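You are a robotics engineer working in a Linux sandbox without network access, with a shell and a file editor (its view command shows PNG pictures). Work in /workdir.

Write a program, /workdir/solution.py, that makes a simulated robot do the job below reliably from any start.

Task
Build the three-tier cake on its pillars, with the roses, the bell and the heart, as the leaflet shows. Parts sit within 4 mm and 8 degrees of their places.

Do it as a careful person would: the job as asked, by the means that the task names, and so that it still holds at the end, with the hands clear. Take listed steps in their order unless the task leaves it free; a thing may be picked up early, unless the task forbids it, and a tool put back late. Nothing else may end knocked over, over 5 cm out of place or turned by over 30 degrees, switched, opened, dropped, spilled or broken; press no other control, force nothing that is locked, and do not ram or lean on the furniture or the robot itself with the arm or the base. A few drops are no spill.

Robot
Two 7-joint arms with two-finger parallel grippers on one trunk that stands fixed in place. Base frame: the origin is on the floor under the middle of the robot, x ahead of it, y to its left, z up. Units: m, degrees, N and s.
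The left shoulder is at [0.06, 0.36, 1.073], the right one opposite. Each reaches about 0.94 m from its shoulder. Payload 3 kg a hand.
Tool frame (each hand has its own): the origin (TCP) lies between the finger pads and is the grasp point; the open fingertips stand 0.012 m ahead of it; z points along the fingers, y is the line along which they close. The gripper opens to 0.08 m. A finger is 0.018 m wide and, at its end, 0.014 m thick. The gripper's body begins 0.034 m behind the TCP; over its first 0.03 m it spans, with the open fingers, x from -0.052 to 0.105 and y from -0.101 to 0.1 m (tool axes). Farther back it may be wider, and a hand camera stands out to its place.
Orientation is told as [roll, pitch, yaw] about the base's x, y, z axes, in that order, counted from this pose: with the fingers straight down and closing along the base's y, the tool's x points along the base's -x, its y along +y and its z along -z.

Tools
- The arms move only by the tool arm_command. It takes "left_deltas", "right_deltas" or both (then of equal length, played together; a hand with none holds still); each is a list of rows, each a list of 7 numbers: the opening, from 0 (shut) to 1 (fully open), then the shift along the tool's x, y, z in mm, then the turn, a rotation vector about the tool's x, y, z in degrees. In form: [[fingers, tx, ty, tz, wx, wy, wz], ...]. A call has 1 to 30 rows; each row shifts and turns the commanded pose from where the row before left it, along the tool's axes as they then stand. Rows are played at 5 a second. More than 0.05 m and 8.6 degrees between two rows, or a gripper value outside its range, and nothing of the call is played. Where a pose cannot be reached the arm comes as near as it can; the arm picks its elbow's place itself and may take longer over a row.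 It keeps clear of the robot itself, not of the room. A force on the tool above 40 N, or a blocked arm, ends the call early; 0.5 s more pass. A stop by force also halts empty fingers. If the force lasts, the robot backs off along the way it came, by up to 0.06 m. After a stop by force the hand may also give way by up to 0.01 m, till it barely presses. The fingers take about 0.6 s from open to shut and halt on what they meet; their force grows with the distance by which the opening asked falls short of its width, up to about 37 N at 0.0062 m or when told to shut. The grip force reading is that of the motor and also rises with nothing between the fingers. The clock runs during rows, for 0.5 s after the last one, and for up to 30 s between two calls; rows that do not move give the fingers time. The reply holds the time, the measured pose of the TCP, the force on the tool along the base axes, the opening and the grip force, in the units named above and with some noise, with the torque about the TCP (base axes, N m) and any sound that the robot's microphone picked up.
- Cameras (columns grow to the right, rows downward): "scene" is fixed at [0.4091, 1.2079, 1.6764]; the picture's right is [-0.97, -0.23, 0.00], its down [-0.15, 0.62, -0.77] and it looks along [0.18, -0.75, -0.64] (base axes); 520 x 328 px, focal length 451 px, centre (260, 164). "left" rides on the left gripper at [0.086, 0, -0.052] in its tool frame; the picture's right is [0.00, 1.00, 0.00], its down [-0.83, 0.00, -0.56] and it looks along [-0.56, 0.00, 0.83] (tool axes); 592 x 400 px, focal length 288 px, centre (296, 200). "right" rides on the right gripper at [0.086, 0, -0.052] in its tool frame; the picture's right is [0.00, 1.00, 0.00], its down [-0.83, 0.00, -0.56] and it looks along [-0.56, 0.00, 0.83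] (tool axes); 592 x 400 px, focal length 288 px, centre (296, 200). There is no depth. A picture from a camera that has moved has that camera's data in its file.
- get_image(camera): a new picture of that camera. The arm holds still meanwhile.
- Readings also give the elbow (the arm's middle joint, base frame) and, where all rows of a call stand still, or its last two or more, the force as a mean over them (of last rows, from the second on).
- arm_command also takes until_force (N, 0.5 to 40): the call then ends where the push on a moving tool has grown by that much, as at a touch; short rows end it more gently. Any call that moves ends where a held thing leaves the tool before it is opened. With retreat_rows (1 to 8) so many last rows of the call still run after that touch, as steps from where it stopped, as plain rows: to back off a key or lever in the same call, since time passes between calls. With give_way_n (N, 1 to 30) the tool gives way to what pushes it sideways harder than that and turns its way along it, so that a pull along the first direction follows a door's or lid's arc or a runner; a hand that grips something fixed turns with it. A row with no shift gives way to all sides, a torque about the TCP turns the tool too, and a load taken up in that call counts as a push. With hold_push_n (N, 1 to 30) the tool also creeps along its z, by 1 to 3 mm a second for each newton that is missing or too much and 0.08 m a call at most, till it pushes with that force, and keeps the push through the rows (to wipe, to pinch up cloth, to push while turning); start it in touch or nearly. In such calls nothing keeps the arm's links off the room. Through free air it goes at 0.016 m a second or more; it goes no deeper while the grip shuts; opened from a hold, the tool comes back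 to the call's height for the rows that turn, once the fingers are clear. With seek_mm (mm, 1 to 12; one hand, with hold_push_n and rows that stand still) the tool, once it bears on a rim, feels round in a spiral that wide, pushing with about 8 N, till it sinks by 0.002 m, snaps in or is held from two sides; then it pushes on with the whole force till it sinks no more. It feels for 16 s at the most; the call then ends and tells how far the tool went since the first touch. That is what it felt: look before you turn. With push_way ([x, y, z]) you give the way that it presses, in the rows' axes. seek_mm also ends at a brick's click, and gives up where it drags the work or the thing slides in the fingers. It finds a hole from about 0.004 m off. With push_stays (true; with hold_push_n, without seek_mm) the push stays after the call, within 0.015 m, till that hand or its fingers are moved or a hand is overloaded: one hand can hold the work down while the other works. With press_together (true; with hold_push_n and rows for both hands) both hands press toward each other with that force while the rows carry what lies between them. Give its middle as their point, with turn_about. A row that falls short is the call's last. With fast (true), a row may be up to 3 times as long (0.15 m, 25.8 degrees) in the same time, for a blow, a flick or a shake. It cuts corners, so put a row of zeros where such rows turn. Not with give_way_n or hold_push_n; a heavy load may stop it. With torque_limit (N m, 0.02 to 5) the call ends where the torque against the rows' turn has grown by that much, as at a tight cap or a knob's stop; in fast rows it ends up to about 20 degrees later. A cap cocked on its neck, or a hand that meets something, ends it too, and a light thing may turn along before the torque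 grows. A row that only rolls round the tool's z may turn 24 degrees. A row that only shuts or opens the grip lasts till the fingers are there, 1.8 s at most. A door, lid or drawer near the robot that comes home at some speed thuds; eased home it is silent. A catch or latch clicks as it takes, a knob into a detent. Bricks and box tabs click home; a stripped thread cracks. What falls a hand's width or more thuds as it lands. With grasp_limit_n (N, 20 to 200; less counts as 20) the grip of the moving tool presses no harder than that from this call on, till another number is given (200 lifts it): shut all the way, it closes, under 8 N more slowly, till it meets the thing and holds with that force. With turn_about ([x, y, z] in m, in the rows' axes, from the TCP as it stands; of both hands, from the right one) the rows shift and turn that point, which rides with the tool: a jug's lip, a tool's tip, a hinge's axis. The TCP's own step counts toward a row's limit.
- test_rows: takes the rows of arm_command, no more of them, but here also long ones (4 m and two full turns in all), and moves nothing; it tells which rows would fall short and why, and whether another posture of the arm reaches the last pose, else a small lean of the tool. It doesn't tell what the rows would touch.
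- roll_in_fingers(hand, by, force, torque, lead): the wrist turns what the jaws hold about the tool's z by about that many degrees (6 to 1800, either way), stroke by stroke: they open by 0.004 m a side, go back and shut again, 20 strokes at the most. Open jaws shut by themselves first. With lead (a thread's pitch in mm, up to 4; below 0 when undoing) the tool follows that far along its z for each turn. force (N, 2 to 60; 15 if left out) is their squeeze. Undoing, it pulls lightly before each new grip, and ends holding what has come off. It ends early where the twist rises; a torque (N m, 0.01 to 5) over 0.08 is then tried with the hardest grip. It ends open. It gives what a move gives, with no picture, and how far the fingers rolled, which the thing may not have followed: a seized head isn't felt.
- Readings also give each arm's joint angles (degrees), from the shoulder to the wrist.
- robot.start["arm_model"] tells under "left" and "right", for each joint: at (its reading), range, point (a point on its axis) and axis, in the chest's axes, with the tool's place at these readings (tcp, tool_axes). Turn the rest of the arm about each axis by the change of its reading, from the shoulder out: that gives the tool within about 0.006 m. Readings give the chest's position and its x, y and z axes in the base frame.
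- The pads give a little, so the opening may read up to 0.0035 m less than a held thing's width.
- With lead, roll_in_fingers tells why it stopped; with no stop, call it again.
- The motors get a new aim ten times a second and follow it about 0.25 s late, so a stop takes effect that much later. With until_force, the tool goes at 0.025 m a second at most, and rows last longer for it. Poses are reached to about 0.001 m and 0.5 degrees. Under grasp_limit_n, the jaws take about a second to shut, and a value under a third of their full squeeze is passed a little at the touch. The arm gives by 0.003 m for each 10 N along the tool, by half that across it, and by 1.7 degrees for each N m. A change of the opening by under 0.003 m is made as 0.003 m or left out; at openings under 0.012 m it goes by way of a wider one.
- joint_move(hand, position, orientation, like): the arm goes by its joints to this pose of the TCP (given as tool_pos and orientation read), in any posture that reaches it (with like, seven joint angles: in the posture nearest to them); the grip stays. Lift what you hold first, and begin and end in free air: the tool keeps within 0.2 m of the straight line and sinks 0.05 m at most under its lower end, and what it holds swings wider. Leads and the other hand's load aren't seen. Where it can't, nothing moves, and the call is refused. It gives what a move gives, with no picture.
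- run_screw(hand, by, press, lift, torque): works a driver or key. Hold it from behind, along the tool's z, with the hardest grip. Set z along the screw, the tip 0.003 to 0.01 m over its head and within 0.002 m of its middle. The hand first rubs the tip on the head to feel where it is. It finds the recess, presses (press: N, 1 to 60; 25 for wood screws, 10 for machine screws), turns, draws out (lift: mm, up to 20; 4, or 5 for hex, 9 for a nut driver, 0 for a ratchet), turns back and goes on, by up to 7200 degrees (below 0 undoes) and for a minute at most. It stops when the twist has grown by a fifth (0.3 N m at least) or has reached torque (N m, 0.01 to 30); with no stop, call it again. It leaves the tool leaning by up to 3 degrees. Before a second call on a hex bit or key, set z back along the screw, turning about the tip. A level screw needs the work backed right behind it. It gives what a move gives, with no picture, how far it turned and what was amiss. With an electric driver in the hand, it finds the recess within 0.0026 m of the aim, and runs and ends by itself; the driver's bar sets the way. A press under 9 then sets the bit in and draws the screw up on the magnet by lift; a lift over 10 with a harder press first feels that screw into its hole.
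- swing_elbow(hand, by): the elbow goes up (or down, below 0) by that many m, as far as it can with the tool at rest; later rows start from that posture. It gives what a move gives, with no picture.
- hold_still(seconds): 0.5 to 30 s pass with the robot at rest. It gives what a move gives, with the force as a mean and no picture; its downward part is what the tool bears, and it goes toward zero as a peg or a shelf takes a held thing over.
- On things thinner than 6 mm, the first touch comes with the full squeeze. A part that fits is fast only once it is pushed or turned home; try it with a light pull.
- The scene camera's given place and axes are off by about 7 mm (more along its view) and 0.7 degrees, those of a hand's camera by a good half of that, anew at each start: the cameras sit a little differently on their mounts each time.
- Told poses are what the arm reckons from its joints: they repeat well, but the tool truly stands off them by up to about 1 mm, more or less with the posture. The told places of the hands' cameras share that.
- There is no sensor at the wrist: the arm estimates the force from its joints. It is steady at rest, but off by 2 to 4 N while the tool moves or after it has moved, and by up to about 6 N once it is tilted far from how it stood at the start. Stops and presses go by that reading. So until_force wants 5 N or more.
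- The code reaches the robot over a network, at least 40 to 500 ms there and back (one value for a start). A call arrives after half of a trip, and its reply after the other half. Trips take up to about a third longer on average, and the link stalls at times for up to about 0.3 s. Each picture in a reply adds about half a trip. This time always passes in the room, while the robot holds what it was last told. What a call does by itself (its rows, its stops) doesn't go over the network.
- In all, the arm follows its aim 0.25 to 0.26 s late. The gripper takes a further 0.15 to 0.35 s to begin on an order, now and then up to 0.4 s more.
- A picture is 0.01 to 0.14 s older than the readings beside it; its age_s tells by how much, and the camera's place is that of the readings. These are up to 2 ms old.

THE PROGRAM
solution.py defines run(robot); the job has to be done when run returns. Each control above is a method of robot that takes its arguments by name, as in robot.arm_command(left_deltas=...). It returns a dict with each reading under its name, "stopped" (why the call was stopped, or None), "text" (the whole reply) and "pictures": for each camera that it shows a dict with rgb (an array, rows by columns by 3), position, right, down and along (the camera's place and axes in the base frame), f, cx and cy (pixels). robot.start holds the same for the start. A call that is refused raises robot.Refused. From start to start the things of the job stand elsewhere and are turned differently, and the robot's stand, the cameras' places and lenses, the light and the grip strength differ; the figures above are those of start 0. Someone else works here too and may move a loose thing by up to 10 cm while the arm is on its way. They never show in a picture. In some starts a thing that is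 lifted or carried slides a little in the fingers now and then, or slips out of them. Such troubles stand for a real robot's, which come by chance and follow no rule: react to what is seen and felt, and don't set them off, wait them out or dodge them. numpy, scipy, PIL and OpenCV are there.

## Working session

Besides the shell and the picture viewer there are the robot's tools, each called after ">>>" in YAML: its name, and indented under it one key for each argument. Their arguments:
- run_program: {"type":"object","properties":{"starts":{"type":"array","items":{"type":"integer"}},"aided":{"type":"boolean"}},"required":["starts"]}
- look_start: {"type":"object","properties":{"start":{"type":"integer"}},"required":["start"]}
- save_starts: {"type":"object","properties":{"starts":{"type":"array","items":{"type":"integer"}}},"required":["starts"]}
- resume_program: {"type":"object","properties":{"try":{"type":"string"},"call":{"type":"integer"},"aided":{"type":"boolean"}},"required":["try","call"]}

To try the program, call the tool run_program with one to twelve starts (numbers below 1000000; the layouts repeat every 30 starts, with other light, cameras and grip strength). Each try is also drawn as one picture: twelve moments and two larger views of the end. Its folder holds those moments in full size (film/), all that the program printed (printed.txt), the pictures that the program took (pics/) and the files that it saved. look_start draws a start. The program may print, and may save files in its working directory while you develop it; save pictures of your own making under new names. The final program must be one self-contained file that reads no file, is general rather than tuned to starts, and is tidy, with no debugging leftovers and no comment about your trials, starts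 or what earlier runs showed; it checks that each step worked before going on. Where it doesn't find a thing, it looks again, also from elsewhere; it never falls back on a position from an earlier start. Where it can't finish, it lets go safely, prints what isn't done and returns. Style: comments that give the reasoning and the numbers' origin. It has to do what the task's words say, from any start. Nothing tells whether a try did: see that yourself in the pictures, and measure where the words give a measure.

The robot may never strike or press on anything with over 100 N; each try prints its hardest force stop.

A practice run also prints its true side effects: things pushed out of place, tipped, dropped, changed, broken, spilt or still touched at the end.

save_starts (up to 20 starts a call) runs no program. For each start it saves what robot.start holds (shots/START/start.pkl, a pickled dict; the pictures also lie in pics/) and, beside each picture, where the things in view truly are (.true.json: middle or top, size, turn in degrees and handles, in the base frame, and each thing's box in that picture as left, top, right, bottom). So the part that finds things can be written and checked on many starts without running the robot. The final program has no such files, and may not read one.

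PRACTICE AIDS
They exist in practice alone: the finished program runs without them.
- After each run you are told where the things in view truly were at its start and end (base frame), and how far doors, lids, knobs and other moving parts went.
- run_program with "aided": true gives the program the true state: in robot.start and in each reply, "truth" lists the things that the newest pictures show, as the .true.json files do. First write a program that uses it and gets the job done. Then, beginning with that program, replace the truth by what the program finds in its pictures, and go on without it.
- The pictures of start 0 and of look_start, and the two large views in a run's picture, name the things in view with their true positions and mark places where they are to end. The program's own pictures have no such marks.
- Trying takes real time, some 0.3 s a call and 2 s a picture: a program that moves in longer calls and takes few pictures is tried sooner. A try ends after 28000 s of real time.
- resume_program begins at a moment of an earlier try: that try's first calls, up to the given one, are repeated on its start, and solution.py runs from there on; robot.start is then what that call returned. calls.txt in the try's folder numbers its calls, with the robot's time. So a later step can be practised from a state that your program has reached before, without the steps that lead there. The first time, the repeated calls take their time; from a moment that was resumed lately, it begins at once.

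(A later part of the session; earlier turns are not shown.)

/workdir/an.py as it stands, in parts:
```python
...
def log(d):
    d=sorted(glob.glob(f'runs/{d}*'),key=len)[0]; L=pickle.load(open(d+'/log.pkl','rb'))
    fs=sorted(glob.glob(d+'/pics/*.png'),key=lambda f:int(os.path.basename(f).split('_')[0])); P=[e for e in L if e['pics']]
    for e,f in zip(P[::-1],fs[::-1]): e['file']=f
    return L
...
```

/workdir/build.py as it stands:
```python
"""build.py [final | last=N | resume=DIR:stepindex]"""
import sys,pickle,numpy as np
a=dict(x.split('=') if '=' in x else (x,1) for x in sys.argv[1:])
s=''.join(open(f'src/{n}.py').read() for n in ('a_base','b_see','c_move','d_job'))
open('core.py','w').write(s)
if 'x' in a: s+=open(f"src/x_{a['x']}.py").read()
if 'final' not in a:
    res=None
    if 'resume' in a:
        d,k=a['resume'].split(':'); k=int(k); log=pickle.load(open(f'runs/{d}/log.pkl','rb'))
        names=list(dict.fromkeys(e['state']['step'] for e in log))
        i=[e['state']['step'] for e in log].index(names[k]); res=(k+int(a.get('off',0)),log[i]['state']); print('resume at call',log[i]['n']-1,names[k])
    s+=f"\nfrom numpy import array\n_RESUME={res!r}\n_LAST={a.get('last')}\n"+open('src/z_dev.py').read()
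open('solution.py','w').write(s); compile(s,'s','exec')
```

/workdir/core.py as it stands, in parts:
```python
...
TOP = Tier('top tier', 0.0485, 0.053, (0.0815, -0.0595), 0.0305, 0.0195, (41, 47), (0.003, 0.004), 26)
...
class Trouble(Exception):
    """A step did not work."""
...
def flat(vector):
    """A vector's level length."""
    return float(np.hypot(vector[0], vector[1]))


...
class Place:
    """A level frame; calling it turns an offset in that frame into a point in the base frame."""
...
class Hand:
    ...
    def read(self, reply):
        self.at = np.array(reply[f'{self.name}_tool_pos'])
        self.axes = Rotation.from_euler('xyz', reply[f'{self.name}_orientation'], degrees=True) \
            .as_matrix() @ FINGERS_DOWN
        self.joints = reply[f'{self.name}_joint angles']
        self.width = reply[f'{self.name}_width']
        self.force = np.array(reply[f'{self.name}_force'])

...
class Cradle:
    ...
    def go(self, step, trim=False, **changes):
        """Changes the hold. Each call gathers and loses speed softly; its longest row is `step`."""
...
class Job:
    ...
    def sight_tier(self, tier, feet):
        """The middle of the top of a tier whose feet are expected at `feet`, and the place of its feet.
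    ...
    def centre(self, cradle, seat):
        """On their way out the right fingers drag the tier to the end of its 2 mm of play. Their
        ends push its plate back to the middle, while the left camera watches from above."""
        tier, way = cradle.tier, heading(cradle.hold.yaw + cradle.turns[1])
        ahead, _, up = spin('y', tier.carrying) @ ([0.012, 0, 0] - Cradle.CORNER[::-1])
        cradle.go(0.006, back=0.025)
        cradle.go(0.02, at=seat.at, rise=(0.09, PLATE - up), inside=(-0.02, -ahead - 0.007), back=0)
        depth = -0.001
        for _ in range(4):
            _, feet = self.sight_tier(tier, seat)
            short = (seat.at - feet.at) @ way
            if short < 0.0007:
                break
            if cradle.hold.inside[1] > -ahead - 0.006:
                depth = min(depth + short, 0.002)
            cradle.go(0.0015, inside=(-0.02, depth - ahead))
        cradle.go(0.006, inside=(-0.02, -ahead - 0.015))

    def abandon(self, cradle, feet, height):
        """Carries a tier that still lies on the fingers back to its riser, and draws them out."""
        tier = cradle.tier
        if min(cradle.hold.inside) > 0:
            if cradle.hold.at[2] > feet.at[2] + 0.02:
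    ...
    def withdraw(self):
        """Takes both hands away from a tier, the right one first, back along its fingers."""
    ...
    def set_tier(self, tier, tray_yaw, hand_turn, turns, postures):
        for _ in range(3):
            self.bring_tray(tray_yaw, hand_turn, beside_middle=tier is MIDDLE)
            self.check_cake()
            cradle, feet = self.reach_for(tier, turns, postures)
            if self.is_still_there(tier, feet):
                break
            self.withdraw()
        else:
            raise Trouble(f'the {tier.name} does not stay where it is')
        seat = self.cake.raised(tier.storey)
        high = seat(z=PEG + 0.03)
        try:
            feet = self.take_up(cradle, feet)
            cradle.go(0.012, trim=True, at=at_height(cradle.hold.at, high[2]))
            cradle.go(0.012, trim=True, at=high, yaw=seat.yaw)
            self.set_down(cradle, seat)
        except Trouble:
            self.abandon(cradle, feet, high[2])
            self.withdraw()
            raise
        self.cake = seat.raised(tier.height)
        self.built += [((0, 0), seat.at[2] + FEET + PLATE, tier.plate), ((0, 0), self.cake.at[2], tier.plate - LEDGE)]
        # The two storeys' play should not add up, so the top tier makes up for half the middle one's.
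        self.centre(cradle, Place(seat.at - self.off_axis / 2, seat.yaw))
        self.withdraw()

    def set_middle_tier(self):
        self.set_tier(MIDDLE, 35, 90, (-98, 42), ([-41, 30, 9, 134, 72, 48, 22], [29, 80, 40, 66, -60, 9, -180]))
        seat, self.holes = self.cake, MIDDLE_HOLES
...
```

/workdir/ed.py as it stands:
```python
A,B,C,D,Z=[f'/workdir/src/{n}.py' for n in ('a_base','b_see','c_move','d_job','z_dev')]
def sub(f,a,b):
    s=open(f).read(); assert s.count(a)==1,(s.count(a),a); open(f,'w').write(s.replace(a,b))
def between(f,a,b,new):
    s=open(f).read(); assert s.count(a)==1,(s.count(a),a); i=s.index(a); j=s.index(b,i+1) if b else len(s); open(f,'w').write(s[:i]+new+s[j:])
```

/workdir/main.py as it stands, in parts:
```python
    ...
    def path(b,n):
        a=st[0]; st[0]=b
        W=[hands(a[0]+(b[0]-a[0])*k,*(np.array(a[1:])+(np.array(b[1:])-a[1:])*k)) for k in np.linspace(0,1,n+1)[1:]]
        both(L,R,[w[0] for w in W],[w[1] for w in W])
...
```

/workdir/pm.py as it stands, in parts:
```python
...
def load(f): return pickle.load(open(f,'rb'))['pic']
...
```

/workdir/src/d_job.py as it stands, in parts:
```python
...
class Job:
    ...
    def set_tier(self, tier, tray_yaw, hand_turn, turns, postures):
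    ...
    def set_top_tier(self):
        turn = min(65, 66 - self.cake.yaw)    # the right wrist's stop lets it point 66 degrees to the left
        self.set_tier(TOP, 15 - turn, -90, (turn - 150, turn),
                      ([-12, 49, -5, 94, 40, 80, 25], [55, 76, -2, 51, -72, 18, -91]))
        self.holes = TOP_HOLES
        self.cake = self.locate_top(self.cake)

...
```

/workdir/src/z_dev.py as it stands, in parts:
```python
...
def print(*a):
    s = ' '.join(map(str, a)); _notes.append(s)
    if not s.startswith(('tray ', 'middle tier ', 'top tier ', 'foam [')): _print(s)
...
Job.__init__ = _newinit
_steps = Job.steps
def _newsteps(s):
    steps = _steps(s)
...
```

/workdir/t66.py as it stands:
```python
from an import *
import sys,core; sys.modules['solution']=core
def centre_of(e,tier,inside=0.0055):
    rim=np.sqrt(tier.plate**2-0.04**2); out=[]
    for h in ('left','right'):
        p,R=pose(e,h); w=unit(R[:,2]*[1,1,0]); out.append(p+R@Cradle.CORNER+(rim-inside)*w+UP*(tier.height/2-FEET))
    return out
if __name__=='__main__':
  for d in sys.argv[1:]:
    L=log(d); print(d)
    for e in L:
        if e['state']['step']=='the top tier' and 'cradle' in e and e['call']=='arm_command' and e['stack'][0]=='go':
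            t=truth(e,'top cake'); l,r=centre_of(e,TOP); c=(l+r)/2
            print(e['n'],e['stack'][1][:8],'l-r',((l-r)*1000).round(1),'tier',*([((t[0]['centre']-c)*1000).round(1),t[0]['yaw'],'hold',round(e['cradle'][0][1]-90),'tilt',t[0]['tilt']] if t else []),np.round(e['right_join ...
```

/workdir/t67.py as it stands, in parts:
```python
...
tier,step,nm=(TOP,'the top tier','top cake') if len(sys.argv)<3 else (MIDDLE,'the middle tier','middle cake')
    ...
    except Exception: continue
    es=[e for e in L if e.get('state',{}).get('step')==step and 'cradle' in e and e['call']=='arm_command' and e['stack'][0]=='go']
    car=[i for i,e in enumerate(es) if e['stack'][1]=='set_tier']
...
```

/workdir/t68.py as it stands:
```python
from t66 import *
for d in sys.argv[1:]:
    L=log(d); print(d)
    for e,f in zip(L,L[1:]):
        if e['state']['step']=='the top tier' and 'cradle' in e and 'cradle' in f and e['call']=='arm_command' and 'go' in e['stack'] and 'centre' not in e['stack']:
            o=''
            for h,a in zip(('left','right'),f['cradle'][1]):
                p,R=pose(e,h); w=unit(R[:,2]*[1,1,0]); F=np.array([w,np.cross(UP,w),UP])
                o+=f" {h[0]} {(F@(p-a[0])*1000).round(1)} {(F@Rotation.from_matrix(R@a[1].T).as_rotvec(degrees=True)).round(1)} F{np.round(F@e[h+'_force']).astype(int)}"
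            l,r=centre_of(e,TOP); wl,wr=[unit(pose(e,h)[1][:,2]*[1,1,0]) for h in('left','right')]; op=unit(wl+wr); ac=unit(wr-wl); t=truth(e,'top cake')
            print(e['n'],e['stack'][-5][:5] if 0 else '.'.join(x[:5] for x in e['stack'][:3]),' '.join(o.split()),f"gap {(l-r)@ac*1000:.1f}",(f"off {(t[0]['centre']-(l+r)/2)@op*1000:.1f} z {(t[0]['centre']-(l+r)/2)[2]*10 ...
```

```bash
cd /workdir && cat > t69.py <<'E'
from t66 import *
st=pickle.load(open(sorted(glob.glob('shots/*/start.pkl'))[0],'rb'))
print([j['range'] for j in st['arm_model']['left']['joints']] if 'joints' in st['arm_model']['left'] else st['arm_model']['left'])
rows={'pick':[], 'seat':[]}; yaws=[]
for d in sorted(glob.glob(sys.argv[1])):
    if not os.path.exists(d+'/log.pkl'): continue
    L=pickle.load(open(d+'/log.pkl','rb'))
    es=[e for e in L if e.get('state',{}).get('step')=='the top tier' and 'cradle' in e and e['call']=='arm_command']
    a=[e for e in es if 'take_up' in e['stack']]; b=[e for e in es if 'set_down' in e['stack']]
    if not a or not b: continue
    yaws.append(b[0]['state']['cake'][1])
    for k,x in (('pick',a),('seat',b)):
        rows[k]+=[e['left_joint angles']+e['right_joint angles'] for e in x]
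print(np.round(sorted(yaws)))
for k,v in rows.items(): print(k,'\n',np.min(v,0).round(),'\n',np.max(v,0).round())
E
python3 t69.py 'runs/0[345][068]*' | cut -c1-700
```

```text
{'at': [6.33, 7.05, 4.62, 119.67, -0.75, 53.37, 11.35], 'range': [[-164.0, 164.0], [-99.0, 99.0], [-164.0, 164.0], [6.0, 174.0], [-164.0, 164.0], [-33.0, 179.0], [-209.0, 119.0]], 'point': [[0.06, 0.36, 0.0], [0.06, 0.36, 0.0], [0.0986, 0.3557, 0.3136], [0.1789, 0.3401, 0.3035], [0.5294, 0.2709, 0.1402], [0.5294, 0.2709, 0.1402], [0.6155, 0.2536, 0.0331]], 'axis': [[0.0, 0.0, -1.0], [0.1103, 0.9939, 0.0], [-0.122, 0.0135, -0.9924], [0.1894, 0.9819, -0.0099], [-0.7862, 0.1576, 0.5976], [0.197, 0.9804, 0.0005], [0.0011, -0.0008, 1.0]], 'slides': [False, False, False, False, False, False, False], 'tcp': [0.6154, 0.2537, -0.0669], 'tool_axes': [[-1.0, 0.0002, 0.0011], [0.0002, 1.0, 0.0008], [-0.
[-16.  -9.  -9.  -9.  -9.  -9.  -9.  -8.  -6.  -5.  -5.  -5.  -3.  -3.  -3.  -3.  -1.  -1.   1.   1.   1.   1.   1.   1.   2.   2.   3.   3.   3.   3.   5.   6.   6.
   6.  12.]
pick 
 [ -25.   49.    2.   65.   12.   80.   22.   43.   51.  -50.   24. -109.   20. -112.] 
 [-10.  61.  18.  92.  29. 105.  33.  82.  91.  18.  87. -20.  41. -53.]
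seat 
 [ -23.   34.    9.   85.   54.   60.   49.  -11.   63.    4.   34. -149.  -26. -203.] 
 [-10.  45.  24. 103.  70.  82.  56.  26.  91.  73.  82. -63.  11. -67.]
```

```bash
cd /workdir && python3 - <<'E'
from ed import *
sub(D,'''        turn = min(65, 66 - self.cake.yaw)    # the right wrist's stop lets it point 66 degrees to the left
        self.set_tier(TOP, 15 - turn, -90, (turn - 150, turn),
''','''        # The right wrist's stop lets it point 66 degrees to the left. Less than 155 degrees between
        # the hands, and their nearest fingertips would meet under so small a plate.
        turn = min(65, 66 - self.cake.yaw)
        self.set_tier(TOP, 15 - turn, -90, (turn - 155, turn),
''')
E
python3 build.py resume=062_start102:8 last=1
```

```text
resume at call 398 the top tier
```

>>> resume_program:
  try: "062_start102"
  call: 398
  aided: true

```text
start 102: the program ran to its end; ended at 792 s after 65 calls; force stops 0; side effects: none; picture: runs/065_start102/film.png
truly, at the start (base frame, m): bottom cake tier middle [0.727, 0.225, 0.773], turned -86.0 degrees; middle cake tier middle [0.647, 0.594, 0.794], turned -87.0 degrees; top cake tier middle [0.787, 0.501, 0.792], turned -87.0 degrees; large sugar rose middle [0.606, 0.021, 0.766], turned -89.0 degrees; small sugar rose middle [0.663, 0.022, 0.764], turned -89.0 degrees; short pillar middle [0.779, 0.024, 0.78], turned -89.0 degrees; long pillar middle [0.839, 0.025, 0.789], turned -89.0 degrees; large sugar rose middle [0.607, -0.041, 0.766], turned -89.0 degrees; small sugar rose middle [0.664, -0.04, 0.764], turned -89.0 degrees; short pillar middle [0.78, -0.038, 0.78], turned -89.0 degrees; long pillar middle [0.84, -0.037, 0.789], turned -89.0 degrees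; large sugar rose middle [0.608, -0.103, 0.766], turned -89.0 degrees; small sugar rose middle [0.665, -0.102, 0.764], turned -89.0 degrees; short pillar middle [0.781, -0.1, 0.78], turned -89.0 degrees; long pillar middle [0.841, -0.099, 0.789], turned -89.0 degrees; large sugar rose middle [0.609, -0.165, 0.766], turned -89.0 degrees
truly, at the end (base frame, m): bottom cake tier middle [0.727, 0.225, 0.773], turned -86.0 degrees; middle cake tier middle [0.728, 0.226, 0.868], turned -86.0 degrees; top cake tier middle [0.727, 0.227, 0.949], turned -85.0 degrees; long pillar middle [0.76, 0.263, 0.802], turned -87.0 degrees; large sugar rose middle [0.722, 0.297, 0.806], turned -84.0 degrees; small sugar rose middle [0.725, 0.273, 0.893], turned -86.0 degrees; short pillar middle [0.703, 0.248, 0.895], turned -86.0 degrees; long pillar middle [0.688, 0.259, 0.802], turned -86.0 degrees; large sugar rose middle [0.655, 0.221, 0.806], turned -86.0 degrees; small sugar rose middle [0.681, 0.222, 0.893], turned -86.0 degrees; short pillar middle [0.749, 0.251, 0.895], turned -86.0 degrees; heart topper middle [0.615, -0.105, 0.78], turned -89.0 degrees; tier tray middle [0.576, 0.466, 0.754], turned -136.0 degrees; decoration board middle [0.612, -0.042, 0.75], turned -89.0 degrees
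The cake is built.
calls 65
```

```bash
cd /workdir; python3 t68.py $(ls runs | tail -1) | tail -n +4| cut -c1-175
```

```text
24 go.take_.set_t l [0.3 0.1 0. ] [-0. -0. -0.] F[-1 1 0] r [ 0.2 -0.1 0.4] [-0.1 0.2 -0. ] F[-1 0 -2] gap 12.2 off 1.5 z 1.1
25 go.take_.set_t l [0.4 0.5 0. ] [-0. 0. 0.1] F[-3 3 -1] r [-1.1 -0.7 0.2] [-0.1 -0.2 0. ] F[-2 3 -3] gap 4.9 off 0.1 z 1.2
26 trim.go.take_ l [0.4 0.7 0. ] [ 0.1 -0. 0.1] F[-2 3 0] r [-0.6 -0.9 0.9] [-0.1 -0.6 0. ] F[-1 3 0] gap 4.5 off 0.8 z 0.9
28 go.take_.set_t l [ 0.3 -0.3 0.3] [-0. -0. -0.] F[-1 0 -2] r [-0.5 -1.7 -0.2] [ 0. -0.7 -0.1] F[ 0 2 -4] gap 4.6 off 0.9 z 0.3
30 go.take_.set_t l [ 0.1 -0.5 -0. ] [-0.1 0.1 -0.1] F[-2 -1 0] r [-0.5 -1. 0.7] [ 0.2 -0.7 -0.2] F[-1 1 -2] gap 4.5 off 1.9 z 0.0
31 trim.go.take_ l [-0.1 -0.3 0.1] [-0.1 0.2 -0.1] F[-2 -1 -1] r [ 0.1 -0.2 -0.9] [ 0.2 -0.6 -0.2] F[ 0 -1 -2] gap 4.0 off 0.8 z -0.2
32 go.take_.set_t l [-0.1 -0. 0.6] [-0.1 0.2 -0.1] F[-2 0 -2] r [ 0.1 -0.1 -0.5] [ 0.2 -0.6 -0.2] F[ 0 1 -1] gap -0.9 off 1.9 z 0.3
33 go.take_.set_t l [ 0.4 -0.2 -0.1] [-0. 0. -0.] F[ 0 1 -3] r [-0.8 -0.4 0.3] [ 0.3 -0.4 -0.2] F[-2 1 -4] gap -0.4 off 1.8 z 0.2
34 trim.go.take_ l [-0.8 0.4 0.6] [-0. 0. -0.] F[-1 0 -3] r [ 0.3 0.2 -0.5] [ 0.3 -0.4 -0.3] F[-2 1 -3] gap -0.3 off 1.4 z 0.3
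37 go.set_t.set_t l [-0.7 0.7 0.4] [-0. 0. -0.] F[ 0 0 -3] r [-1.1 0.1 -0.2] [ 0.3 -0.4 -0.3] F[-1 0 -2] gap 1.0 off 1.4 z -0.7
38 trim.go.set_t l [0.2 0.5 0.1] [-0. 0. -0.] F[ 0 0 -3] r [-0.5 0.5 -0.2] [ 0.3 -0.4 -0.2] F[-2 2 -2] gap -0.6 off 1.6 z -0.5
39 go.set_t.set_t l [ 0.8 -0.4 -0.3] [-0.1 0.1 -0.2] F[-1 -2 -2] r [-0.5 -0.3 -0.5] [-0.1 -0.6 -0.3] F[-1 1 -2] gap -1.2 off 1.5 z -0.2
40 trim.go.set_t l [0.1 0.4 0.6] [-0.1 0.1 -0.2] F[ 0 -1 -3] r [ 0. 0.3 -0.2] [-0.1 -0.6 -0.3] F[-1 1 -2] gap -1.0 off 1.4 z 0.2
41 go.set_t.set_t l [0. 0.2 0. ] [-0.1 -0.1 0. ] F[-3 1 -2] r [-0.3 -0.4 0.9] [-0.4 -0.3 -0.2] F[ 0 2 -1] gap -0.5 off 0.3 z -0.0
42 trim.go.set_t l [-0.4 0.2 0.1] [-0.1 -0.1 0. ] F[-3 1 -2] r [ 0.8 0.4 -0.2] [-0.4 -0.3 -0.1] F[ 0 1 -1] gap -1.3 off 0.7 z 0.5
43 go.set_d.set_t l [-0.3 0.7 0.1] [-0.1 -0.1 0. ] F[-2 -1 0] r [0.6 0.5 0.3] [-0.4 -0.3 -0.1] F[ 1 1 -1] gap -1.2 off 0.5 z 0.2
45 go.set_d.set_t l [-0.6 -0. 1.1] [-0.1 -0.1 0. ] F[-3 1 -2] r [0.6 0.9 0. ] [-0.4 -0.3 -0.1] F[ 3 1 -2] gap -1.1 off 1.0 z -0.1
47 go.set_d.set_t l [-0.3 0.4 0.6] [-0.1 -0.1 0. ] F[-3 0 -1] r [ 0.1 0.4 -0.5] [-0.4 -0.3 -0.2] F[ 1 1 -2] gap -0.6 off 1.1 z 0.4
49 go.set_d.set_t l [-0.1 0.1 1. ] [-0.1 -0.1 0.1] F[-3 -1 -1] r [0.6 0.3 0.2] [-0.4 -0.3 -0.2] F[-1 2 0] gap -1.3 off 1.1 z -0.1
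50 go.set_d.set_t l [-0. 0.4 1.4] [-0.1 -0.1 0. ] F[-2 -1 -1] r [0.5 0.4 0.2] [-0.3 -0.3 -0.1] F[0 3 1] gap -1.3 off 0.9 z 0.5
51 go.set_d.set_t l [ 0.1 -0.5 1. ] [-0.1 -0.1 0.1] F[-1 -1 -2] r [0.6 0.4 0. ] [-0.4 -0.3 -0.2] F[ 2 1 -3] gap 22.7 off 2.0 z -2.2
```

```bash
cd /workdir && python3 - <<'E'
from ed import *
sub(D,'''        cradle.go(0.006, inside=(-0.02, -ahead - 0.015))

''','''        cradle.go(0.006, inside=(-0.02, -ahead - 0.015))
        # On its pegs a tier is 2 mm off at most; with its sockets beside them, 8 mm or more.
        if flat(self.sight_tier(tier, seat)[1].at - seat.at) > 0.0055:
            raise Trouble(f'the {tier.name} stands beside its pegs')

''')
sub(D,'''        # The two storeys' play should not add up, so the top tier makes up for half the middle one's.
        self.centre(cradle, Place(seat.at - self.off_axis / 2, seat.yaw))
        self.withdraw()
''','''        try:
            # The two storeys' play should not add up, so the top tier makes up for half the middle one's.
            self.centre(cradle, Place(seat.at - self.off_axis / 2, seat.yaw))
        finally:
            self.withdraw()
''')
# practice print of the seen offset
s=open(Z).read()
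s=s.replace("_steps = Job.steps\n","""_centre = Job.centre
def _newcentre(s, cradle, seat):
    seen = []
    def sight(tier, feet):
        r = Job.sight_tier(s, tier, feet); seen.append(((r[1].at - seat.at) * 1000).round(1)[:2].tolist()); return r
    s.sight_tier = sight
    try: _centre(s, cradle, seat)
    finally:
        del s.sight_tier; _notes.append(f'centre {cradle.tier.name} {seen}')
Job.centre = _newcentre
_steps = Job.steps
""",1)
open(Z,'w').write(s)
E
sed -i "s/and e\['stack'\]\[0\]=='go'\]/and e['stack'][0]=='go']/" t67.py; python3 build.py last=9 && awk 'length>120' core.py | head
```

```text
(no output)
```

>>> run_program:
  starts: [14,95,102,52,36,48,86,99,92,3,57,88]
  aided: true

```text
start 14: the program ran to its end; ended at 740 s after 471 calls; force stops 0; side effects: none; picture: runs/066_start14/film.png
truly, at the start (base frame, m): bottom cake tier middle [0.748, 0.233, 0.773], turned -92.0 degrees; middle cake tier middle [0.712, 0.589, 0.794], turned -83.0 degrees; top cake tier middle [0.859, 0.508, 0.792], turned -83.0 degrees; large sugar rose middle [0.615, 0.029, 0.766], turned -91.0 degrees; small sugar rose middle [0.672, 0.029, 0.764], turned -91.0 degrees; short pillar middle [0.788, 0.027, 0.78], turned -91.0 degrees; long pillar middle [0.848, 0.025, 0.789], turned -91.0 degrees; large sugar rose middle [0.614, -0.033, 0.766], turned -91.0 degrees; small sugar rose middle [0.671, -0.033, 0.764], turned -91.0 degrees; short pillar middle [0.787, -0.035, 0.78], turned -91.0 degrees; long pillar middle [0.847, -0.036, 0.789], turned -91.0 degrees; large sugar rose middle [0.612, -0.095, 0.766], turned -91.0 degrees; small sugar rose middle [0.67, -0.095, 0.764], turned -91.0 degrees; short pillar middle [0.786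, -0.097, 0.78], turned -91.0 degrees; long pillar middle [0.846, -0.098, 0.789], turned -91.0 degrees; large sugar rose middle [0.611, -0.156, 0.766], turned -91.0 degrees
truly, at the end (base frame, m): bottom cake tier middle [0.748, 0.233, 0.773], turned -92.0 degrees; middle cake tier middle [0.747, 0.233, 0.868], turned -92.0 degrees; top cake tier middle [0.748, 0.233, 0.949], turned -89.0 degrees; large sugar rose middle [0.75, 0.304, 0.806], turned -91.0 degrees; small sugar rose middle [0.749, 0.28, 0.893], turned -92.0 degrees; short pillar middle [0.724, 0.257, 0.895], turned -93.0 degrees; large sugar rose middle [0.745, 0.161, 0.806], turned -91.0 degrees; long pillar middle [0.713, 0.269, 0.802], turned -89.0 degrees; large sugar rose middle [0.675, 0.235, 0.806], turned -92.0 degrees; small sugar rose middle [0.7, 0.234, 0.893], turned -92.0 degrees; heart topper middle [0.622, -0.098, 0.78], turned -91.0 degrees; tier tray middle [0.579, 0.455, 0.754], turned -140.0 degrees; cake leaflet middle [1.09, 0.066, 0.873], turned -75.0 degrees; decoration board middle [0.622, -0.034, 0.75], turned -91.0 degrees
The cake is built.
calls 471

start 95: the program ran to its end; ended at 792 s after 484 calls; force stops 0; side effects: none; picture: runs/066_start95/film.png
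truly, at the start (base frame, m): bottom cake tier middle [0.746, 0.196, 0.773], turned -96.0 degrees; middle cake tier middle [0.724, 0.6, 0.794], turned -103.0 degrees; top cake tier middle [0.833, 0.472, 0.792], turned -103.0 degrees; large sugar rose middle [0.614, -0.038, 0.766], turned -87.0 degrees; small sugar rose middle [0.671, -0.035, 0.764], turned -87.0 degrees; short pillar middle [0.787, -0.029, 0.78], turned -87.0 degrees; long pillar middle [0.847, -0.026, 0.789], turned -87.0 degrees; large sugar rose middle [0.617, -0.1, 0.766], turned -87.0 degrees; small sugar rose middle [0.674, -0.097, 0.764], turned -87.0 degrees; short pillar middle [0.79, -0.091, 0.78], turned -87.0 degrees; long pillar middle [0.85, -0.088, 0.789], turned -87.0 degrees; large sugar rose middle [0.62, -0.162, 0.766], turned -87.0 degrees; small sugar rose middle [0.677, -0.159, 0.764], turned -87.0 degrees; short pillar middle [0.793, -0.153, 0.78], turned -87.0 degrees; long pillar middle [0.853, -0.15, 0.789], turned -87.0 degrees; large sugar rose middle [0.623, -0.224, 0.766], turned -87.0 degrees
truly, at the end (base frame, m): bottom cake tier middle [0.746, 0.196, 0.773], turned -96.0 degrees; middle cake tier middle [0.746, 0.194, 0.868], turned -96.0 degrees; top cake tier middle [0.746, 0.194, 0.949], turned -94.0 degrees; large sugar rose middle [0.754, 0.268, 0.806], turned -96.0 degrees; small sugar rose middle [0.699, 0.199, 0.893], turned -95.0 degrees; heart topper middle [0.59, -0.156, 0.78], turned -86.0 degrees; cake leaflet middle [1.044, 0.072, 0.873], turned -95.0 degrees; tier tray middle [0.584, 0.422, 0.754], turned -138.0 degrees; decoration board middle [0.585, -0.092, 0.75], turned -86.0 degrees
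The large rose has missed its hole and is aimed again.
The cake is built.
calls 484

start 102: the program ran to its end; ended at 796 s after 471 calls; force stops 0; side effects: none; picture: runs/066_start102/film.png
truly, at the start (base frame, m): bottom cake tier middle [0.727, 0.225, 0.773], turned -86.0 degrees; middle cake tier middle [0.647, 0.594, 0.794], turned -87.0 degrees; top cake tier middle [0.787, 0.501, 0.792], turned -87.0 degrees; large sugar rose middle [0.606, 0.021, 0.766], turned -89.0 degrees; small sugar rose middle [0.663, 0.022, 0.764], turned -89.0 degrees; short pillar middle [0.779, 0.024, 0.78], turned -89.0 degrees; long pillar middle [0.839, 0.025, 0.789], turned -89.0 degrees; large sugar rose middle [0.607, -0.041, 0.766], turned -89.0 degrees; small sugar rose middle [0.664, -0.04, 0.764], turned -89.0 degrees; short pillar middle [0.78, -0.038, 0.78], turned -89.0 degrees; long pillar middle [0.84, -0.037, 0.789], turned -89.0 degrees; large sugar rose middle [0.608, -0.103, 0.766], turned -89.0 degrees; small sugar rose middle [0.665, -0.102, 0.764], turned -89.0 degrees; short pillar middle [0.781, -0.1, 0.78], turned -89.0 degrees; long pillar middle [0.841, -0.099, 0.789], turned -89.0 degrees; large sugar rose middle [0.609, -0.165, 0.766], turned -89.0 degrees
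truly, at the end (base frame, m): bottom cake tier middle [0.727, 0.225, 0.773], turned -86.0 degrees; middle cake tier middle [0.727, 0.226, 0.868], turned -87.0 degrees; top cake tier middle [0.726, 0.226, 0.949], turned -86.0 degrees; long pillar middle [0.76, 0.263, 0.802], turned -89.0 degrees; large sugar rose middle [0.722, 0.297, 0.806], turned -85.0 degrees; small sugar rose middle [0.724, 0.273, 0.893], turned -87.0 degrees; short pillar middle [0.701, 0.248, 0.895], turned -87.0 degrees; long pillar middle [0.688, 0.259, 0.802], turned -86.0 degrees; large sugar rose middle [0.655, 0.221, 0.806], turned -85.0 degrees; small sugar rose middle [0.679, 0.224, 0.893], turned -87.0 degrees; short pillar middle [0.748, 0.251, 0.895], turned -86.0 degrees; heart topper middle [0.618, -0.106, 0.78], turned -89.0 degrees; decoration board middle [0.616, -0.042, 0.75], turned -89.0 degrees; tier tray middle [0.577, 0.466, 0.754], turned -137.0 degrees
The cake is built.
calls 471

start 52: the program ran to its end; ended at 787 s after 484 calls; force stops 0; side effects: none; picture: runs/066_start52/film.png
truly, at the start (base frame, m): bottom cake tier middle [0.746, 0.192, 0.773], turned -90.0 degrees; middle cake tier middle [0.768, 0.584, 0.794], turned -81.0 degrees; top cake tier middle [0.916, 0.506, 0.792], turned -81.0 degrees; large sugar rose middle [0.599, -0.022, 0.766], turned -87.0 degrees; small sugar rose middle [0.656, -0.018, 0.764], turned -87.0 degrees; short pillar middle [0.772, -0.011, 0.78], turned -87.0 degrees; long pillar middle [0.832, -0.008, 0.789], turned -87.0 degrees; large sugar rose middle [0.603, -0.084, 0.766], turned -87.0 degrees; small sugar rose middle [0.66, -0.08, 0.764], turned -87.0 degrees; short pillar middle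 [0.776, -0.073, 0.78], turned -87.0 degrees; long pillar middle [0.836, -0.07, 0.789], turned -87.0 degrees; large sugar rose middle [0.606, -0.146, 0.766], turned -87.0 degrees; small sugar rose middle [0.664, -0.142, 0.764], turned -87.0 degrees; short pillar middle [0.78, -0.135, 0.78], turned -87.0 degrees; long pillar middle [0.839, -0.132, 0.789], turned -87.0 degrees; large sugar rose middle [0.61, -0.208, 0.766], turned -87.0 degrees
truly, at the end (base frame, m): bottom cake tier middle [0.746, 0.192, 0.773], turned -90.0 degrees; middle cake tier middle [0.745, 0.192, 0.868], turned -90.0 degrees; top cake tier middle [0.745, 0.192, 0.949], turned -89.0 degrees; large sugar rose middle [0.745, 0.264, 0.806], turned -90.0 degrees; small sugar rose middle [0.745, 0.24, 0.893], turned -90.0 degrees; short pillar middle [0.721, 0.215, 0.895], turned -90.0 degrees; large sugar rose middle [0.746, 0.12, 0.806], turned -89.0 degrees; long pillar middle [0.709, 0.228, 0.802], turned -89.0 degrees; large sugar rose middle [0.674, 0.192, 0.806], turned -89.0 degrees; small sugar rose middle [0.698, 0.192, 0.893], turned -88.0 degrees; short pillar middle [0.768, 0.216, 0.895], turned -89.0 degrees; heart topper middle [0.591, -0.143, 0.78], turned -86.0 degrees; cake leaflet middle [1.025, 0.038, 0.873], turned -93.0 degrees; tier tray middle [0.577, 0.417, 0.754], turned -139.0 degrees; decoration board middle [0.586, -0.08, 0.75], turned -86.0 degrees
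The cake is built.
calls 484

start 36: the program ran to its end; ended at 730 s after 486 calls; force stops 0; side effects: none; picture: runs/066_start36/film.png
truly, at the start (base frame, m): bottom cake tier middle [0.717, 0.214, 0.773], turned -99.0 degrees; middle cake tier middle [0.755, 0.588, 0.794], turned -94.0 degrees; top cake tier middle [0.883, 0.479, 0.792], turned -94.0 degrees; large sugar rose middle [0.598, -0.015, 0.766], turned -92.0 degrees; small sugar rose middle [0.655, -0.017, 0.764], turned -92.0 degrees; short pillar middle [0.771, -0.02, 0.78], turned -92.0 degrees; long pillar middle [0.831, -0.022, 0.789], turned -92.0 degrees; large sugar rose middle [0.596, -0.077, 0.766], turned -92.0 degrees; small sugar rose middle [0.653, -0.079, 0.764], turned -92.0 degrees; short pillar middle [0.769, -0.082, 0.78], turned -92.0 degrees; long pillar middle [0.829, -0.084, 0.789], turned -92.0 degrees; large sugar rose middle [0.594, -0.139, 0.766], turned -92.0 degrees; small sugar rose middle [0.651, -0.14, 0.764], turned -92.0 degrees; short pillar middle [0.767, -0.144, 0.78], turned -92.0 degrees; long pillar middle [0.827, -0.146, 0.789], turned -92.0 degrees; large sugar rose middle [0.592, -0.201, 0.766], turned -92.0 degrees
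truly, at the end (base frame, m): bottom cake tier middle [0.717, 0.214, 0.773], turned -99.0 degrees; middle cake tier middle [0.717, 0.215, 0.868], turned -99.0 degrees; top cake tier middle [0.716, 0.215, 0.949], turned -101.0 degrees; large sugar rose middle [0.728, 0.285, 0.806], turned -99.0 degrees; small sugar rose middle [0.724, 0.263, 0.893], turned -99.0 degrees; short pillar middle [0.698, 0.242, 0.895], turned -99.0 degrees; large sugar rose middle [0.706, 0.143, 0.806], turned -99.0 degrees; long pillar middle [0.687, 0.255, 0.802], turned -95.0 degrees; large sugar rose middle [0.646, 0.225, 0.806], turned -99.0 degrees; small sugar rose middle [0.67, 0.223, 0.893], turned -99.0 degrees; heart topper middle [0.592, -0.14, 0.78], turned -91.0 degrees; tier tray middle [0.572, 0.463, 0.754], turned -139.0 degrees; decoration board middle [0.593, -0.076, 0.75], turned -91.0 degrees
The large rose has missed its hole and is aimed again.
The cake is built.
calls 486

start 48: the program ran to its end; ended at 780 s after 486 calls; force stops 0; side effects: none; picture: runs/066_start48/film.png
truly, at the start (base frame, m): bottom cake tier middle [0.73, 0.215, 0.773], turned -87.0 degrees; middle cake tier middle [0.782, 0.604, 0.794], turned -107.0 degrees; top cake tier middle [0.883, 0.469, 0.792], turned -107.0 degrees; large sugar rose middle [0.579, -0.047, 0.766], turned -85.0 degrees; small sugar rose middle [0.636, -0.041, 0.764], turned -85.0 degrees; short pillar middle [0.751, -0.031, 0.78], turned -85.0 degrees; long pillar middle [0.811, -0.026, 0.789], turned -85.0 degrees; large sugar rose middle [0.584, -0.108, 0.766], turned -85.0 degrees; small sugar rose middle [0.641, -0.103, 0.764], turned -85.0 degrees; short pillar middle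 [0.756, -0.093, 0.78], turned -85.0 degrees; long pillar middle [0.816, -0.088, 0.789], turned -85.0 degrees; large sugar rose middle [0.589, -0.17, 0.766], turned -85.0 degrees; small sugar rose middle [0.646, -0.165, 0.764], turned -85.0 degrees; short pillar middle [0.762, -0.155, 0.78], turned -85.0 degrees; long pillar middle [0.821, -0.15, 0.789], turned -85.0 degrees; large sugar rose middle [0.594, -0.232, 0.766], turned -85.0 degrees
truly, at the end (base frame, m): bottom cake tier middle [0.73, 0.215, 0.773], turned -87.0 degrees; middle cake tier middle [0.729, 0.214, 0.868], turned -87.0 degrees; top cake tier middle [0.729, 0.215, 0.949], turned -87.0 degrees; large sugar rose middle [0.725, 0.287, 0.806], turned -84.0 degrees; large sugar rose middle [0.658, 0.211, 0.806], turned -87.0 degrees; small sugar rose middle [0.681, 0.211, 0.893], turned -88.0 degrees; heart topper middle [0.586, -0.169, 0.78], turned -85.0 degrees; cake leaflet middle [1.05, 0.043, 0.873], turned -94.0 degrees; tier tray middle [0.574, 0.455, 0.754], turned -137.0 degrees
The bell has slipped at the lift and is taken again.
The cake is built.
calls 486

start 86: the program ran to its end; ended at 989 s after 488 calls; force stops 0; side effects: none; picture: runs/066_start86/film.png
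truly, at the start (base frame, m): bottom cake tier middle [0.73, 0.197, 0.773], turned -93.0 degrees; middle cake tier middle [0.672, 0.537, 0.794], turned -68.0 degrees; top cake tier middle [0.835, 0.495, 0.792], turned -68.0 degrees; large sugar rose middle [0.605, -0.038, 0.766], turned -86.0 degrees; small sugar rose middle [0.662, -0.033, 0.764], turned -86.0 degrees; short pillar middle [0.778, -0.025, 0.78], turned -86.0 degrees; long pillar middle [0.838, -0.02, 0.789], turned -86.0 degrees; large sugar rose middle [0.61, -0.1, 0.766], turned -86.0 degrees; small sugar rose middle [0.667, -0.095, 0.764], turned -86.0 degrees; short pillar middle [0.782, -0.087, 0.78], turned -86.0 degrees; long pillar middle [0.842, -0.082, 0.789], turned -86.0 degrees; large sugar rose middle [0.614, -0.162, 0.766], turned -86.0 degrees; small sugar rose middle [0.671, -0.157, 0.764], turned -86.0 degrees; short pillar middle [0.787, -0.148, 0.78], turned -86.0 degrees; long pillar middle [0.847, -0.144, 0.789], turned -86.0 degrees; large sugar rose middle [0.619, -0.224, 0.766], turned -86.0 degrees
truly, at the end (base frame, m): bottom cake tier middle [0.73, 0.197, 0.773], turned -93.0 degrees; middle cake tier middle [0.731, 0.197, 0.868], turned -94.0 degrees; top cake tier middle [0.732, 0.196, 0.949], turned -92.0 degrees; large sugar rose middle [0.734, 0.269, 0.806], turned -94.0 degrees; small sugar rose middle [0.735, 0.244, 0.893], turned -94.0 degrees; short pillar middle [0.71, 0.221, 0.895], turned -93.0 degrees; short pillar middle [0.707, 0.174, 0.895], turned -94.0 degrees; long pillar middle [0.696, 0.234, 0.802], turned -93.0 degrees; large sugar rose middle [0.658, 0.201, 0.806], turned -94.0 degrees; small sugar rose middle [0.684, 0.2, 0.893], turned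 -94.0 degrees; short pillar middle [0.756, 0.218, 0.895], turned -92.0 degrees; long pillar middle [0.692, 0.162, 0.802], turned -90.0 degrees; heart topper middle [0.587, -0.157, 0.78], turned -85.0 degrees; cake leaflet middle [1.073, 0.048, 0.873], turned -82.0 degrees; tier tray middle [0.578, 0.433, 0.754], turned -139.0 degrees; decoration board middle [0.58, -0.093, 0.75], turned -85.0 degrees
The short pillar has slipped at the lift and is taken again.
The cake is built.
calls 488

start 99: the program ran to its end; ended at 756 s after 486 calls; force stops 0; side effects: none; picture: runs/066_start99/film.png
truly, at the start (base frame, m): bottom cake tier middle [0.746, 0.209, 0.773], turned -89.0 degrees; middle cake tier middle [0.787, 0.554, 0.794], turned -80.0 degrees; top cake tier middle [0.937, 0.479, 0.792], turned -80.0 degrees; large sugar rose middle [0.602, -0.035, 0.766], turned -93.0 degrees; small sugar rose middle [0.659, -0.037, 0.764], turned -93.0 degrees; short pillar middle [0.775, -0.043, 0.78], turned -93.0 degrees; long pillar middle [0.835, -0.046, 0.789], turned -93.0 degrees; large sugar rose middle [0.599, -0.097, 0.766], turned -93.0 degrees; small sugar rose middle [0.656, -0.099, 0.764], turned -93.0 degrees; short pillar middle [0.772, -0.105, 0.78], turned -93.0 degrees; long pillar middle [0.832, -0.108, 0.789], turned -93.0 degrees; large sugar rose middle [0.595, -0.159, 0.766], turned -93.0 degrees; small sugar rose middle [0.653, -0.161, 0.764], turned -93.0 degrees; short pillar middle [0.769, -0.167, 0.78], turned -93.0 degrees; long pillar middle [0.829, -0.17, 0.789], turned -93.0 degrees; large sugar rose middle [0.593, -0.221, 0.766], turned -93.0 degrees
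truly, at the end (base frame, m): bottom cake tier middle [0.746, 0.209, 0.773], turned -89.0 degrees; middle cake tier middle [0.748, 0.208, 0.868], turned -89.0 degrees; top cake tier middle [0.749, 0.209, 0.949], turned -88.0 degrees; large sugar rose middle [0.745, 0.281, 0.806], turned -89.0 degrees; large sugar rose middle [0.748, 0.137, 0.806], turned -90.0 degrees; small sugar rose middle [0.748, 0.161, 0.893], turned -89.0 degrees; short pillar middle [0.725, 0.184, 0.895], turned -92.0 degrees; large sugar rose middle [0.674, 0.208, 0.806], turned -89.0 degrees; small sugar rose middle [0.701, 0.207, 0.893], turned -89.0 degrees; long pillar middle [0.711, 0.172, 0.802], turned -90.0 degrees; heart topper middle [0.576, -0.153, 0.78], turned -92.0 degrees; tier tray middle [0.579, 0.429, 0.754], turned -139.0 degrees; cake leaflet middle [1.046, -0.075, 0.873], turned -75.0 degrees
The long pillar has missed its hole and is aimed again.
The cake is built.
calls 486

start 92: the program ran to its end; ended at 728 s after 467 calls; force stops 0; side effects: none; picture: runs/066_start92/film.png
truly, at the start (base frame, m): bottom cake tier middle [0.712, 0.213, 0.773], turned -95.0 degrees; middle cake tier middle [0.757, 0.578, 0.794], turned -96.0 degrees; top cake tier middle [0.881, 0.464, 0.792], turned -96.0 degrees; large sugar rose middle [0.595, 0.002, 0.766], turned -89.0 degrees; small sugar rose middle [0.652, 0.003, 0.764], turned -89.0 degrees; short pillar middle [0.768, 0.005, 0.78], turned -89.0 degrees; long pillar middle [0.828, 0.005, 0.789], turned -89.0 degrees; large sugar rose middle [0.595, -0.06, 0.766], turned -89.0 degrees; small sugar rose middle [0.652, -0.059, 0.764], turned -89.0 degrees; short pillar middle [0.768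, -0.057, 0.78], turned -89.0 degrees; long pillar middle [0.828, -0.057, 0.789], turned -89.0 degrees; large sugar rose middle [0.596, -0.122, 0.766], turned -89.0 degrees; small sugar rose middle [0.653, -0.121, 0.764], turned -89.0 degrees; short pillar middle [0.769, -0.119, 0.78], turned -89.0 degrees; long pillar middle [0.829, -0.119, 0.789], turned -89.0 degrees; large sugar rose middle [0.597, -0.184, 0.766], turned -89.0 degrees
truly, at the end (base frame, m): bottom cake tier middle [0.712, 0.213, 0.773], turned -95.0 degrees; middle cake tier middle [0.712, 0.213, 0.868], turned -95.0 degrees; top cake tier middle [0.712, 0.214, 0.949], turned -94.0 degrees; large sugar rose middle [0.718, 0.284, 0.806], turned -94.0 degrees; small sugar rose middle [0.717, 0.259, 0.893], turned -94.0 degrees; short pillar middle [0.691, 0.238, 0.895], turned -95.0 degrees; long pillar middle [0.679, 0.252, 0.802], turned -95.0 degrees; large sugar rose middle [0.641, 0.22, 0.806], turned -95.0 degrees; small sugar rose middle [0.665, 0.217, 0.893], turned -94.0 degrees; heart topper middle [0.604, -0.125, 0.78], turned -89.0 degrees; cake leaflet middle [1.046, 0.033, 0.873], turned -101.0 degrees; decoration board middle [0.601, -0.061, 0.75], turned -89.0 degrees; tier tray middle [0.577, 0.464, 0.754], turned -139.0 degrees
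The cake is built.
calls 467

start 3: the program ran to its end; ended at 744 s after 479 calls; force stops 0; side effects: none; picture: runs/066_start3/film.png
truly, at the start (base frame, m): bottom cake tier middle [0.759, 0.196, 0.773], turned -88.0 degrees; middle cake tier middle [0.686, 0.544, 0.794], turned -88.0 degrees; top cake tier middle [0.824, 0.448, 0.792], turned -88.0 degrees; large sugar rose middle [0.62, 0.009, 0.766], turned -94.0 degrees; small sugar rose middle [0.677, 0.005, 0.764], turned -94.0 degrees; short pillar middle [0.793, -0.004, 0.78], turned -94.0 degrees; long pillar middle [0.853, -0.008, 0.789], turned -94.0 degrees; large sugar rose middle [0.615, -0.053, 0.766], turned -94.0 degrees; small sugar rose middle [0.672, -0.057, 0.764], turned -94.0 degrees; short pillar middle [0.788, -0.066, 0.78], turned -94.0 degrees; long pillar middle [0.848, -0.07, 0.789], turned -94.0 degrees; large sugar rose middle [0.611, -0.115, 0.766], turned -94.0 degrees; small sugar rose middle [0.668, -0.119, 0.764], turned -94.0 degrees; short pillar middle [0.784, -0.127, 0.78], turned -94.0 degrees; long pillar middle [0.843, -0.132, 0.789], turned -94.0 degrees; large sugar rose middle [0.606, -0.177, 0.766], turned -94.0 degrees
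truly, at the end (base frame, m): bottom cake tier middle [0.759, 0.196, 0.773], turned -88.0 degrees; middle cake tier middle [0.759, 0.196, 0.868], turned -88.0 degrees; top cake tier middle [0.759, 0.196, 0.949], turned -85.0 degrees; large sugar rose middle [0.757, 0.268, 0.806], turned -88.0 degrees; small sugar rose middle [0.758, 0.243, 0.893], turned -88.0 degrees; short pillar middle [0.735, 0.218, 0.895], turned -88.0 degrees; large sugar rose middle [0.761, 0.124, 0.806], turned -88.0 degrees; long pillar middle [0.722, 0.23, 0.802], turned -89.0 degrees; large sugar rose middle [0.687, 0.194, 0.806], turned -88.0 degrees; small sugar rose middle [0.712, 0.195, 0.893], turned -88.0 degrees; short pillar middle [0.781, 0.221, 0.895], turned -87.0 degrees; heart topper middle [0.608, -0.117, 0.78], turned -94.0 degrees; tier tray middle [0.58, 0.411, 0.754], turned -138.0 degrees; decoration board middle [0.611, -0.053, 0.75], turned -94.0 degrees; cake leaflet middle [1.109, 0.0, 0.873], turned -100.0 degrees
The cake is built.
calls 479

start 57: the program ran to its end; ended at 772 s after 486 calls; force stops 0; side effects: none; picture: runs/066_start57/film.png
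truly, at the start (base frame, m): bottom cake tier middle [0.757, 0.196, 0.773], turned -89.0 degrees; middle cake tier middle [0.65, 0.52, 0.794], turned -87.0 degrees; top cake tier middle [0.79, 0.427, 0.792], turned -87.0 degrees; large sugar rose middle [0.618, -0.003, 0.766], turned -91.0 degrees; small sugar rose middle [0.675, -0.003, 0.764], turned -91.0 degrees; short pillar middle [0.791, -0.006, 0.78], turned -91.0 degrees; long pillar middle [0.851, -0.007, 0.789], turned -91.0 degrees; large sugar rose middle [0.616, -0.065, 0.766], turned -91.0 degrees; small sugar rose middle [0.673, -0.065, 0.764], turned -91.0 degrees; short pillar middle [0.789, -0.068, 0.78], turned -91.0 degrees; long pillar middle [0.849, -0.069, 0.789], turned -91.0 degrees; large sugar rose middle [0.615, -0.127, 0.766], turned -91.0 degrees; small sugar rose middle [0.672, -0.127, 0.764], turned -91.0 degrees; short pillar middle [0.788, -0.13, 0.78], turned -91.0 degrees; long pillar middle [0.848, -0.131, 0.789], turned -91.0 degrees; large sugar rose middle [0.614, -0.189, 0.766], turned -91.0 degrees
truly, at the end (base frame, m): bottom cake tier middle [0.757, 0.196, 0.773], turned -89.0 degrees; middle cake tier middle [0.757, 0.196, 0.868], turned -89.0 degrees; top cake tier middle [0.758, 0.196, 0.949], turned -88.0 degrees; large sugar rose middle [0.759, 0.124, 0.806], turned -90.0 degrees; small sugar rose middle [0.757, 0.148, 0.893], turned -89.0 degrees; large sugar rose middle [0.686, 0.195, 0.806], turned -88.0 degrees; small sugar rose middle [0.709, 0.195, 0.893], turned -89.0 degrees; heart topper middle [0.601, -0.125, 0.78], turned -91.0 degrees; cake leaflet middle [1.04, 0.005, 0.873], turned -99.0 degrees; tier tray middle [0.579, 0.411, 0.754], turned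 -139.0 degrees; decoration board middle [0.6, -0.061, 0.75], turned -91.0 degrees
The cake is built.
calls 486

start 88: the program ran to its end; ended at 730 s after 476 calls; force stops 0; side effects: none; picture: runs/066_start88/film.png
truly, at the start (base frame, m): bottom cake tier middle [0.715, 0.194, 0.773], turned -99.0 degrees; middle cake tier middle [0.742, 0.598, 0.794], turned -106.0 degrees; top cake tier middle [0.845, 0.466, 0.792], turned -106.0 degrees; large sugar rose middle [0.587, -0.024, 0.766], turned -86.0 degrees; small sugar rose middle [0.644, -0.019, 0.764], turned -86.0 degrees; short pillar middle [0.76, -0.012, 0.78], turned -86.0 degrees; long pillar middle [0.82, -0.008, 0.789], turned -86.0 degrees; large sugar rose middle [0.591, -0.086, 0.766], turned -86.0 degrees; small sugar rose middle [0.648, -0.081, 0.764], turned -86.0 degrees; short pillar middle [0.764, -0.074, 0.78], turned -86.0 degrees; long pillar middle [0.824, -0.07, 0.789], turned -86.0 degrees; large sugar rose middle [0.595, -0.148, 0.766], turned -86.0 degrees; small sugar rose middle [0.652, -0.143, 0.764], turned -86.0 degrees; short pillar middle [0.768, -0.135, 0.78], turned -86.0 degrees; long pillar middle [0.828, -0.131, 0.789], turned -86.0 degrees; large sugar rose middle [0.6, -0.21, 0.766], turned -86.0 degrees
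truly, at the end (base frame, m): bottom cake tier middle [0.715, 0.194, 0.773], turned -99.0 degrees; middle cake tier middle [0.716, 0.194, 0.868], turned -98.0 degrees; top cake tier middle [0.715, 0.195, 0.949], turned -97.0 degrees; large sugar rose middle [0.726, 0.265, 0.806], turned -99.0 degrees; small sugar rose middle [0.723, 0.24, 0.893], turned -99.0 degrees; short pillar middle [0.696, 0.221, 0.895], turned -99.0 degrees; long pillar middle [0.685, 0.235, 0.802], turned -98.0 degrees; large sugar rose middle [0.645, 0.205, 0.806], turned -97.0 degrees; small sugar rose middle [0.669, 0.201, 0.893], turned -99.0 degrees; short pillar middle [0.742, 0.214, 0.895], turned -98.0 degrees; heart topper middle [0.588, -0.147, 0.78], turned -86.0 degrees; tier tray middle [0.575, 0.44, 0.754], turned -139.0 degrees; decoration board middle [0.582, -0.083, 0.75], turned -86.0 degrees; cake leaflet middle [1.03, -0.067, 0.873], turned -96.0 degrees
The cake is built.
calls 476
```

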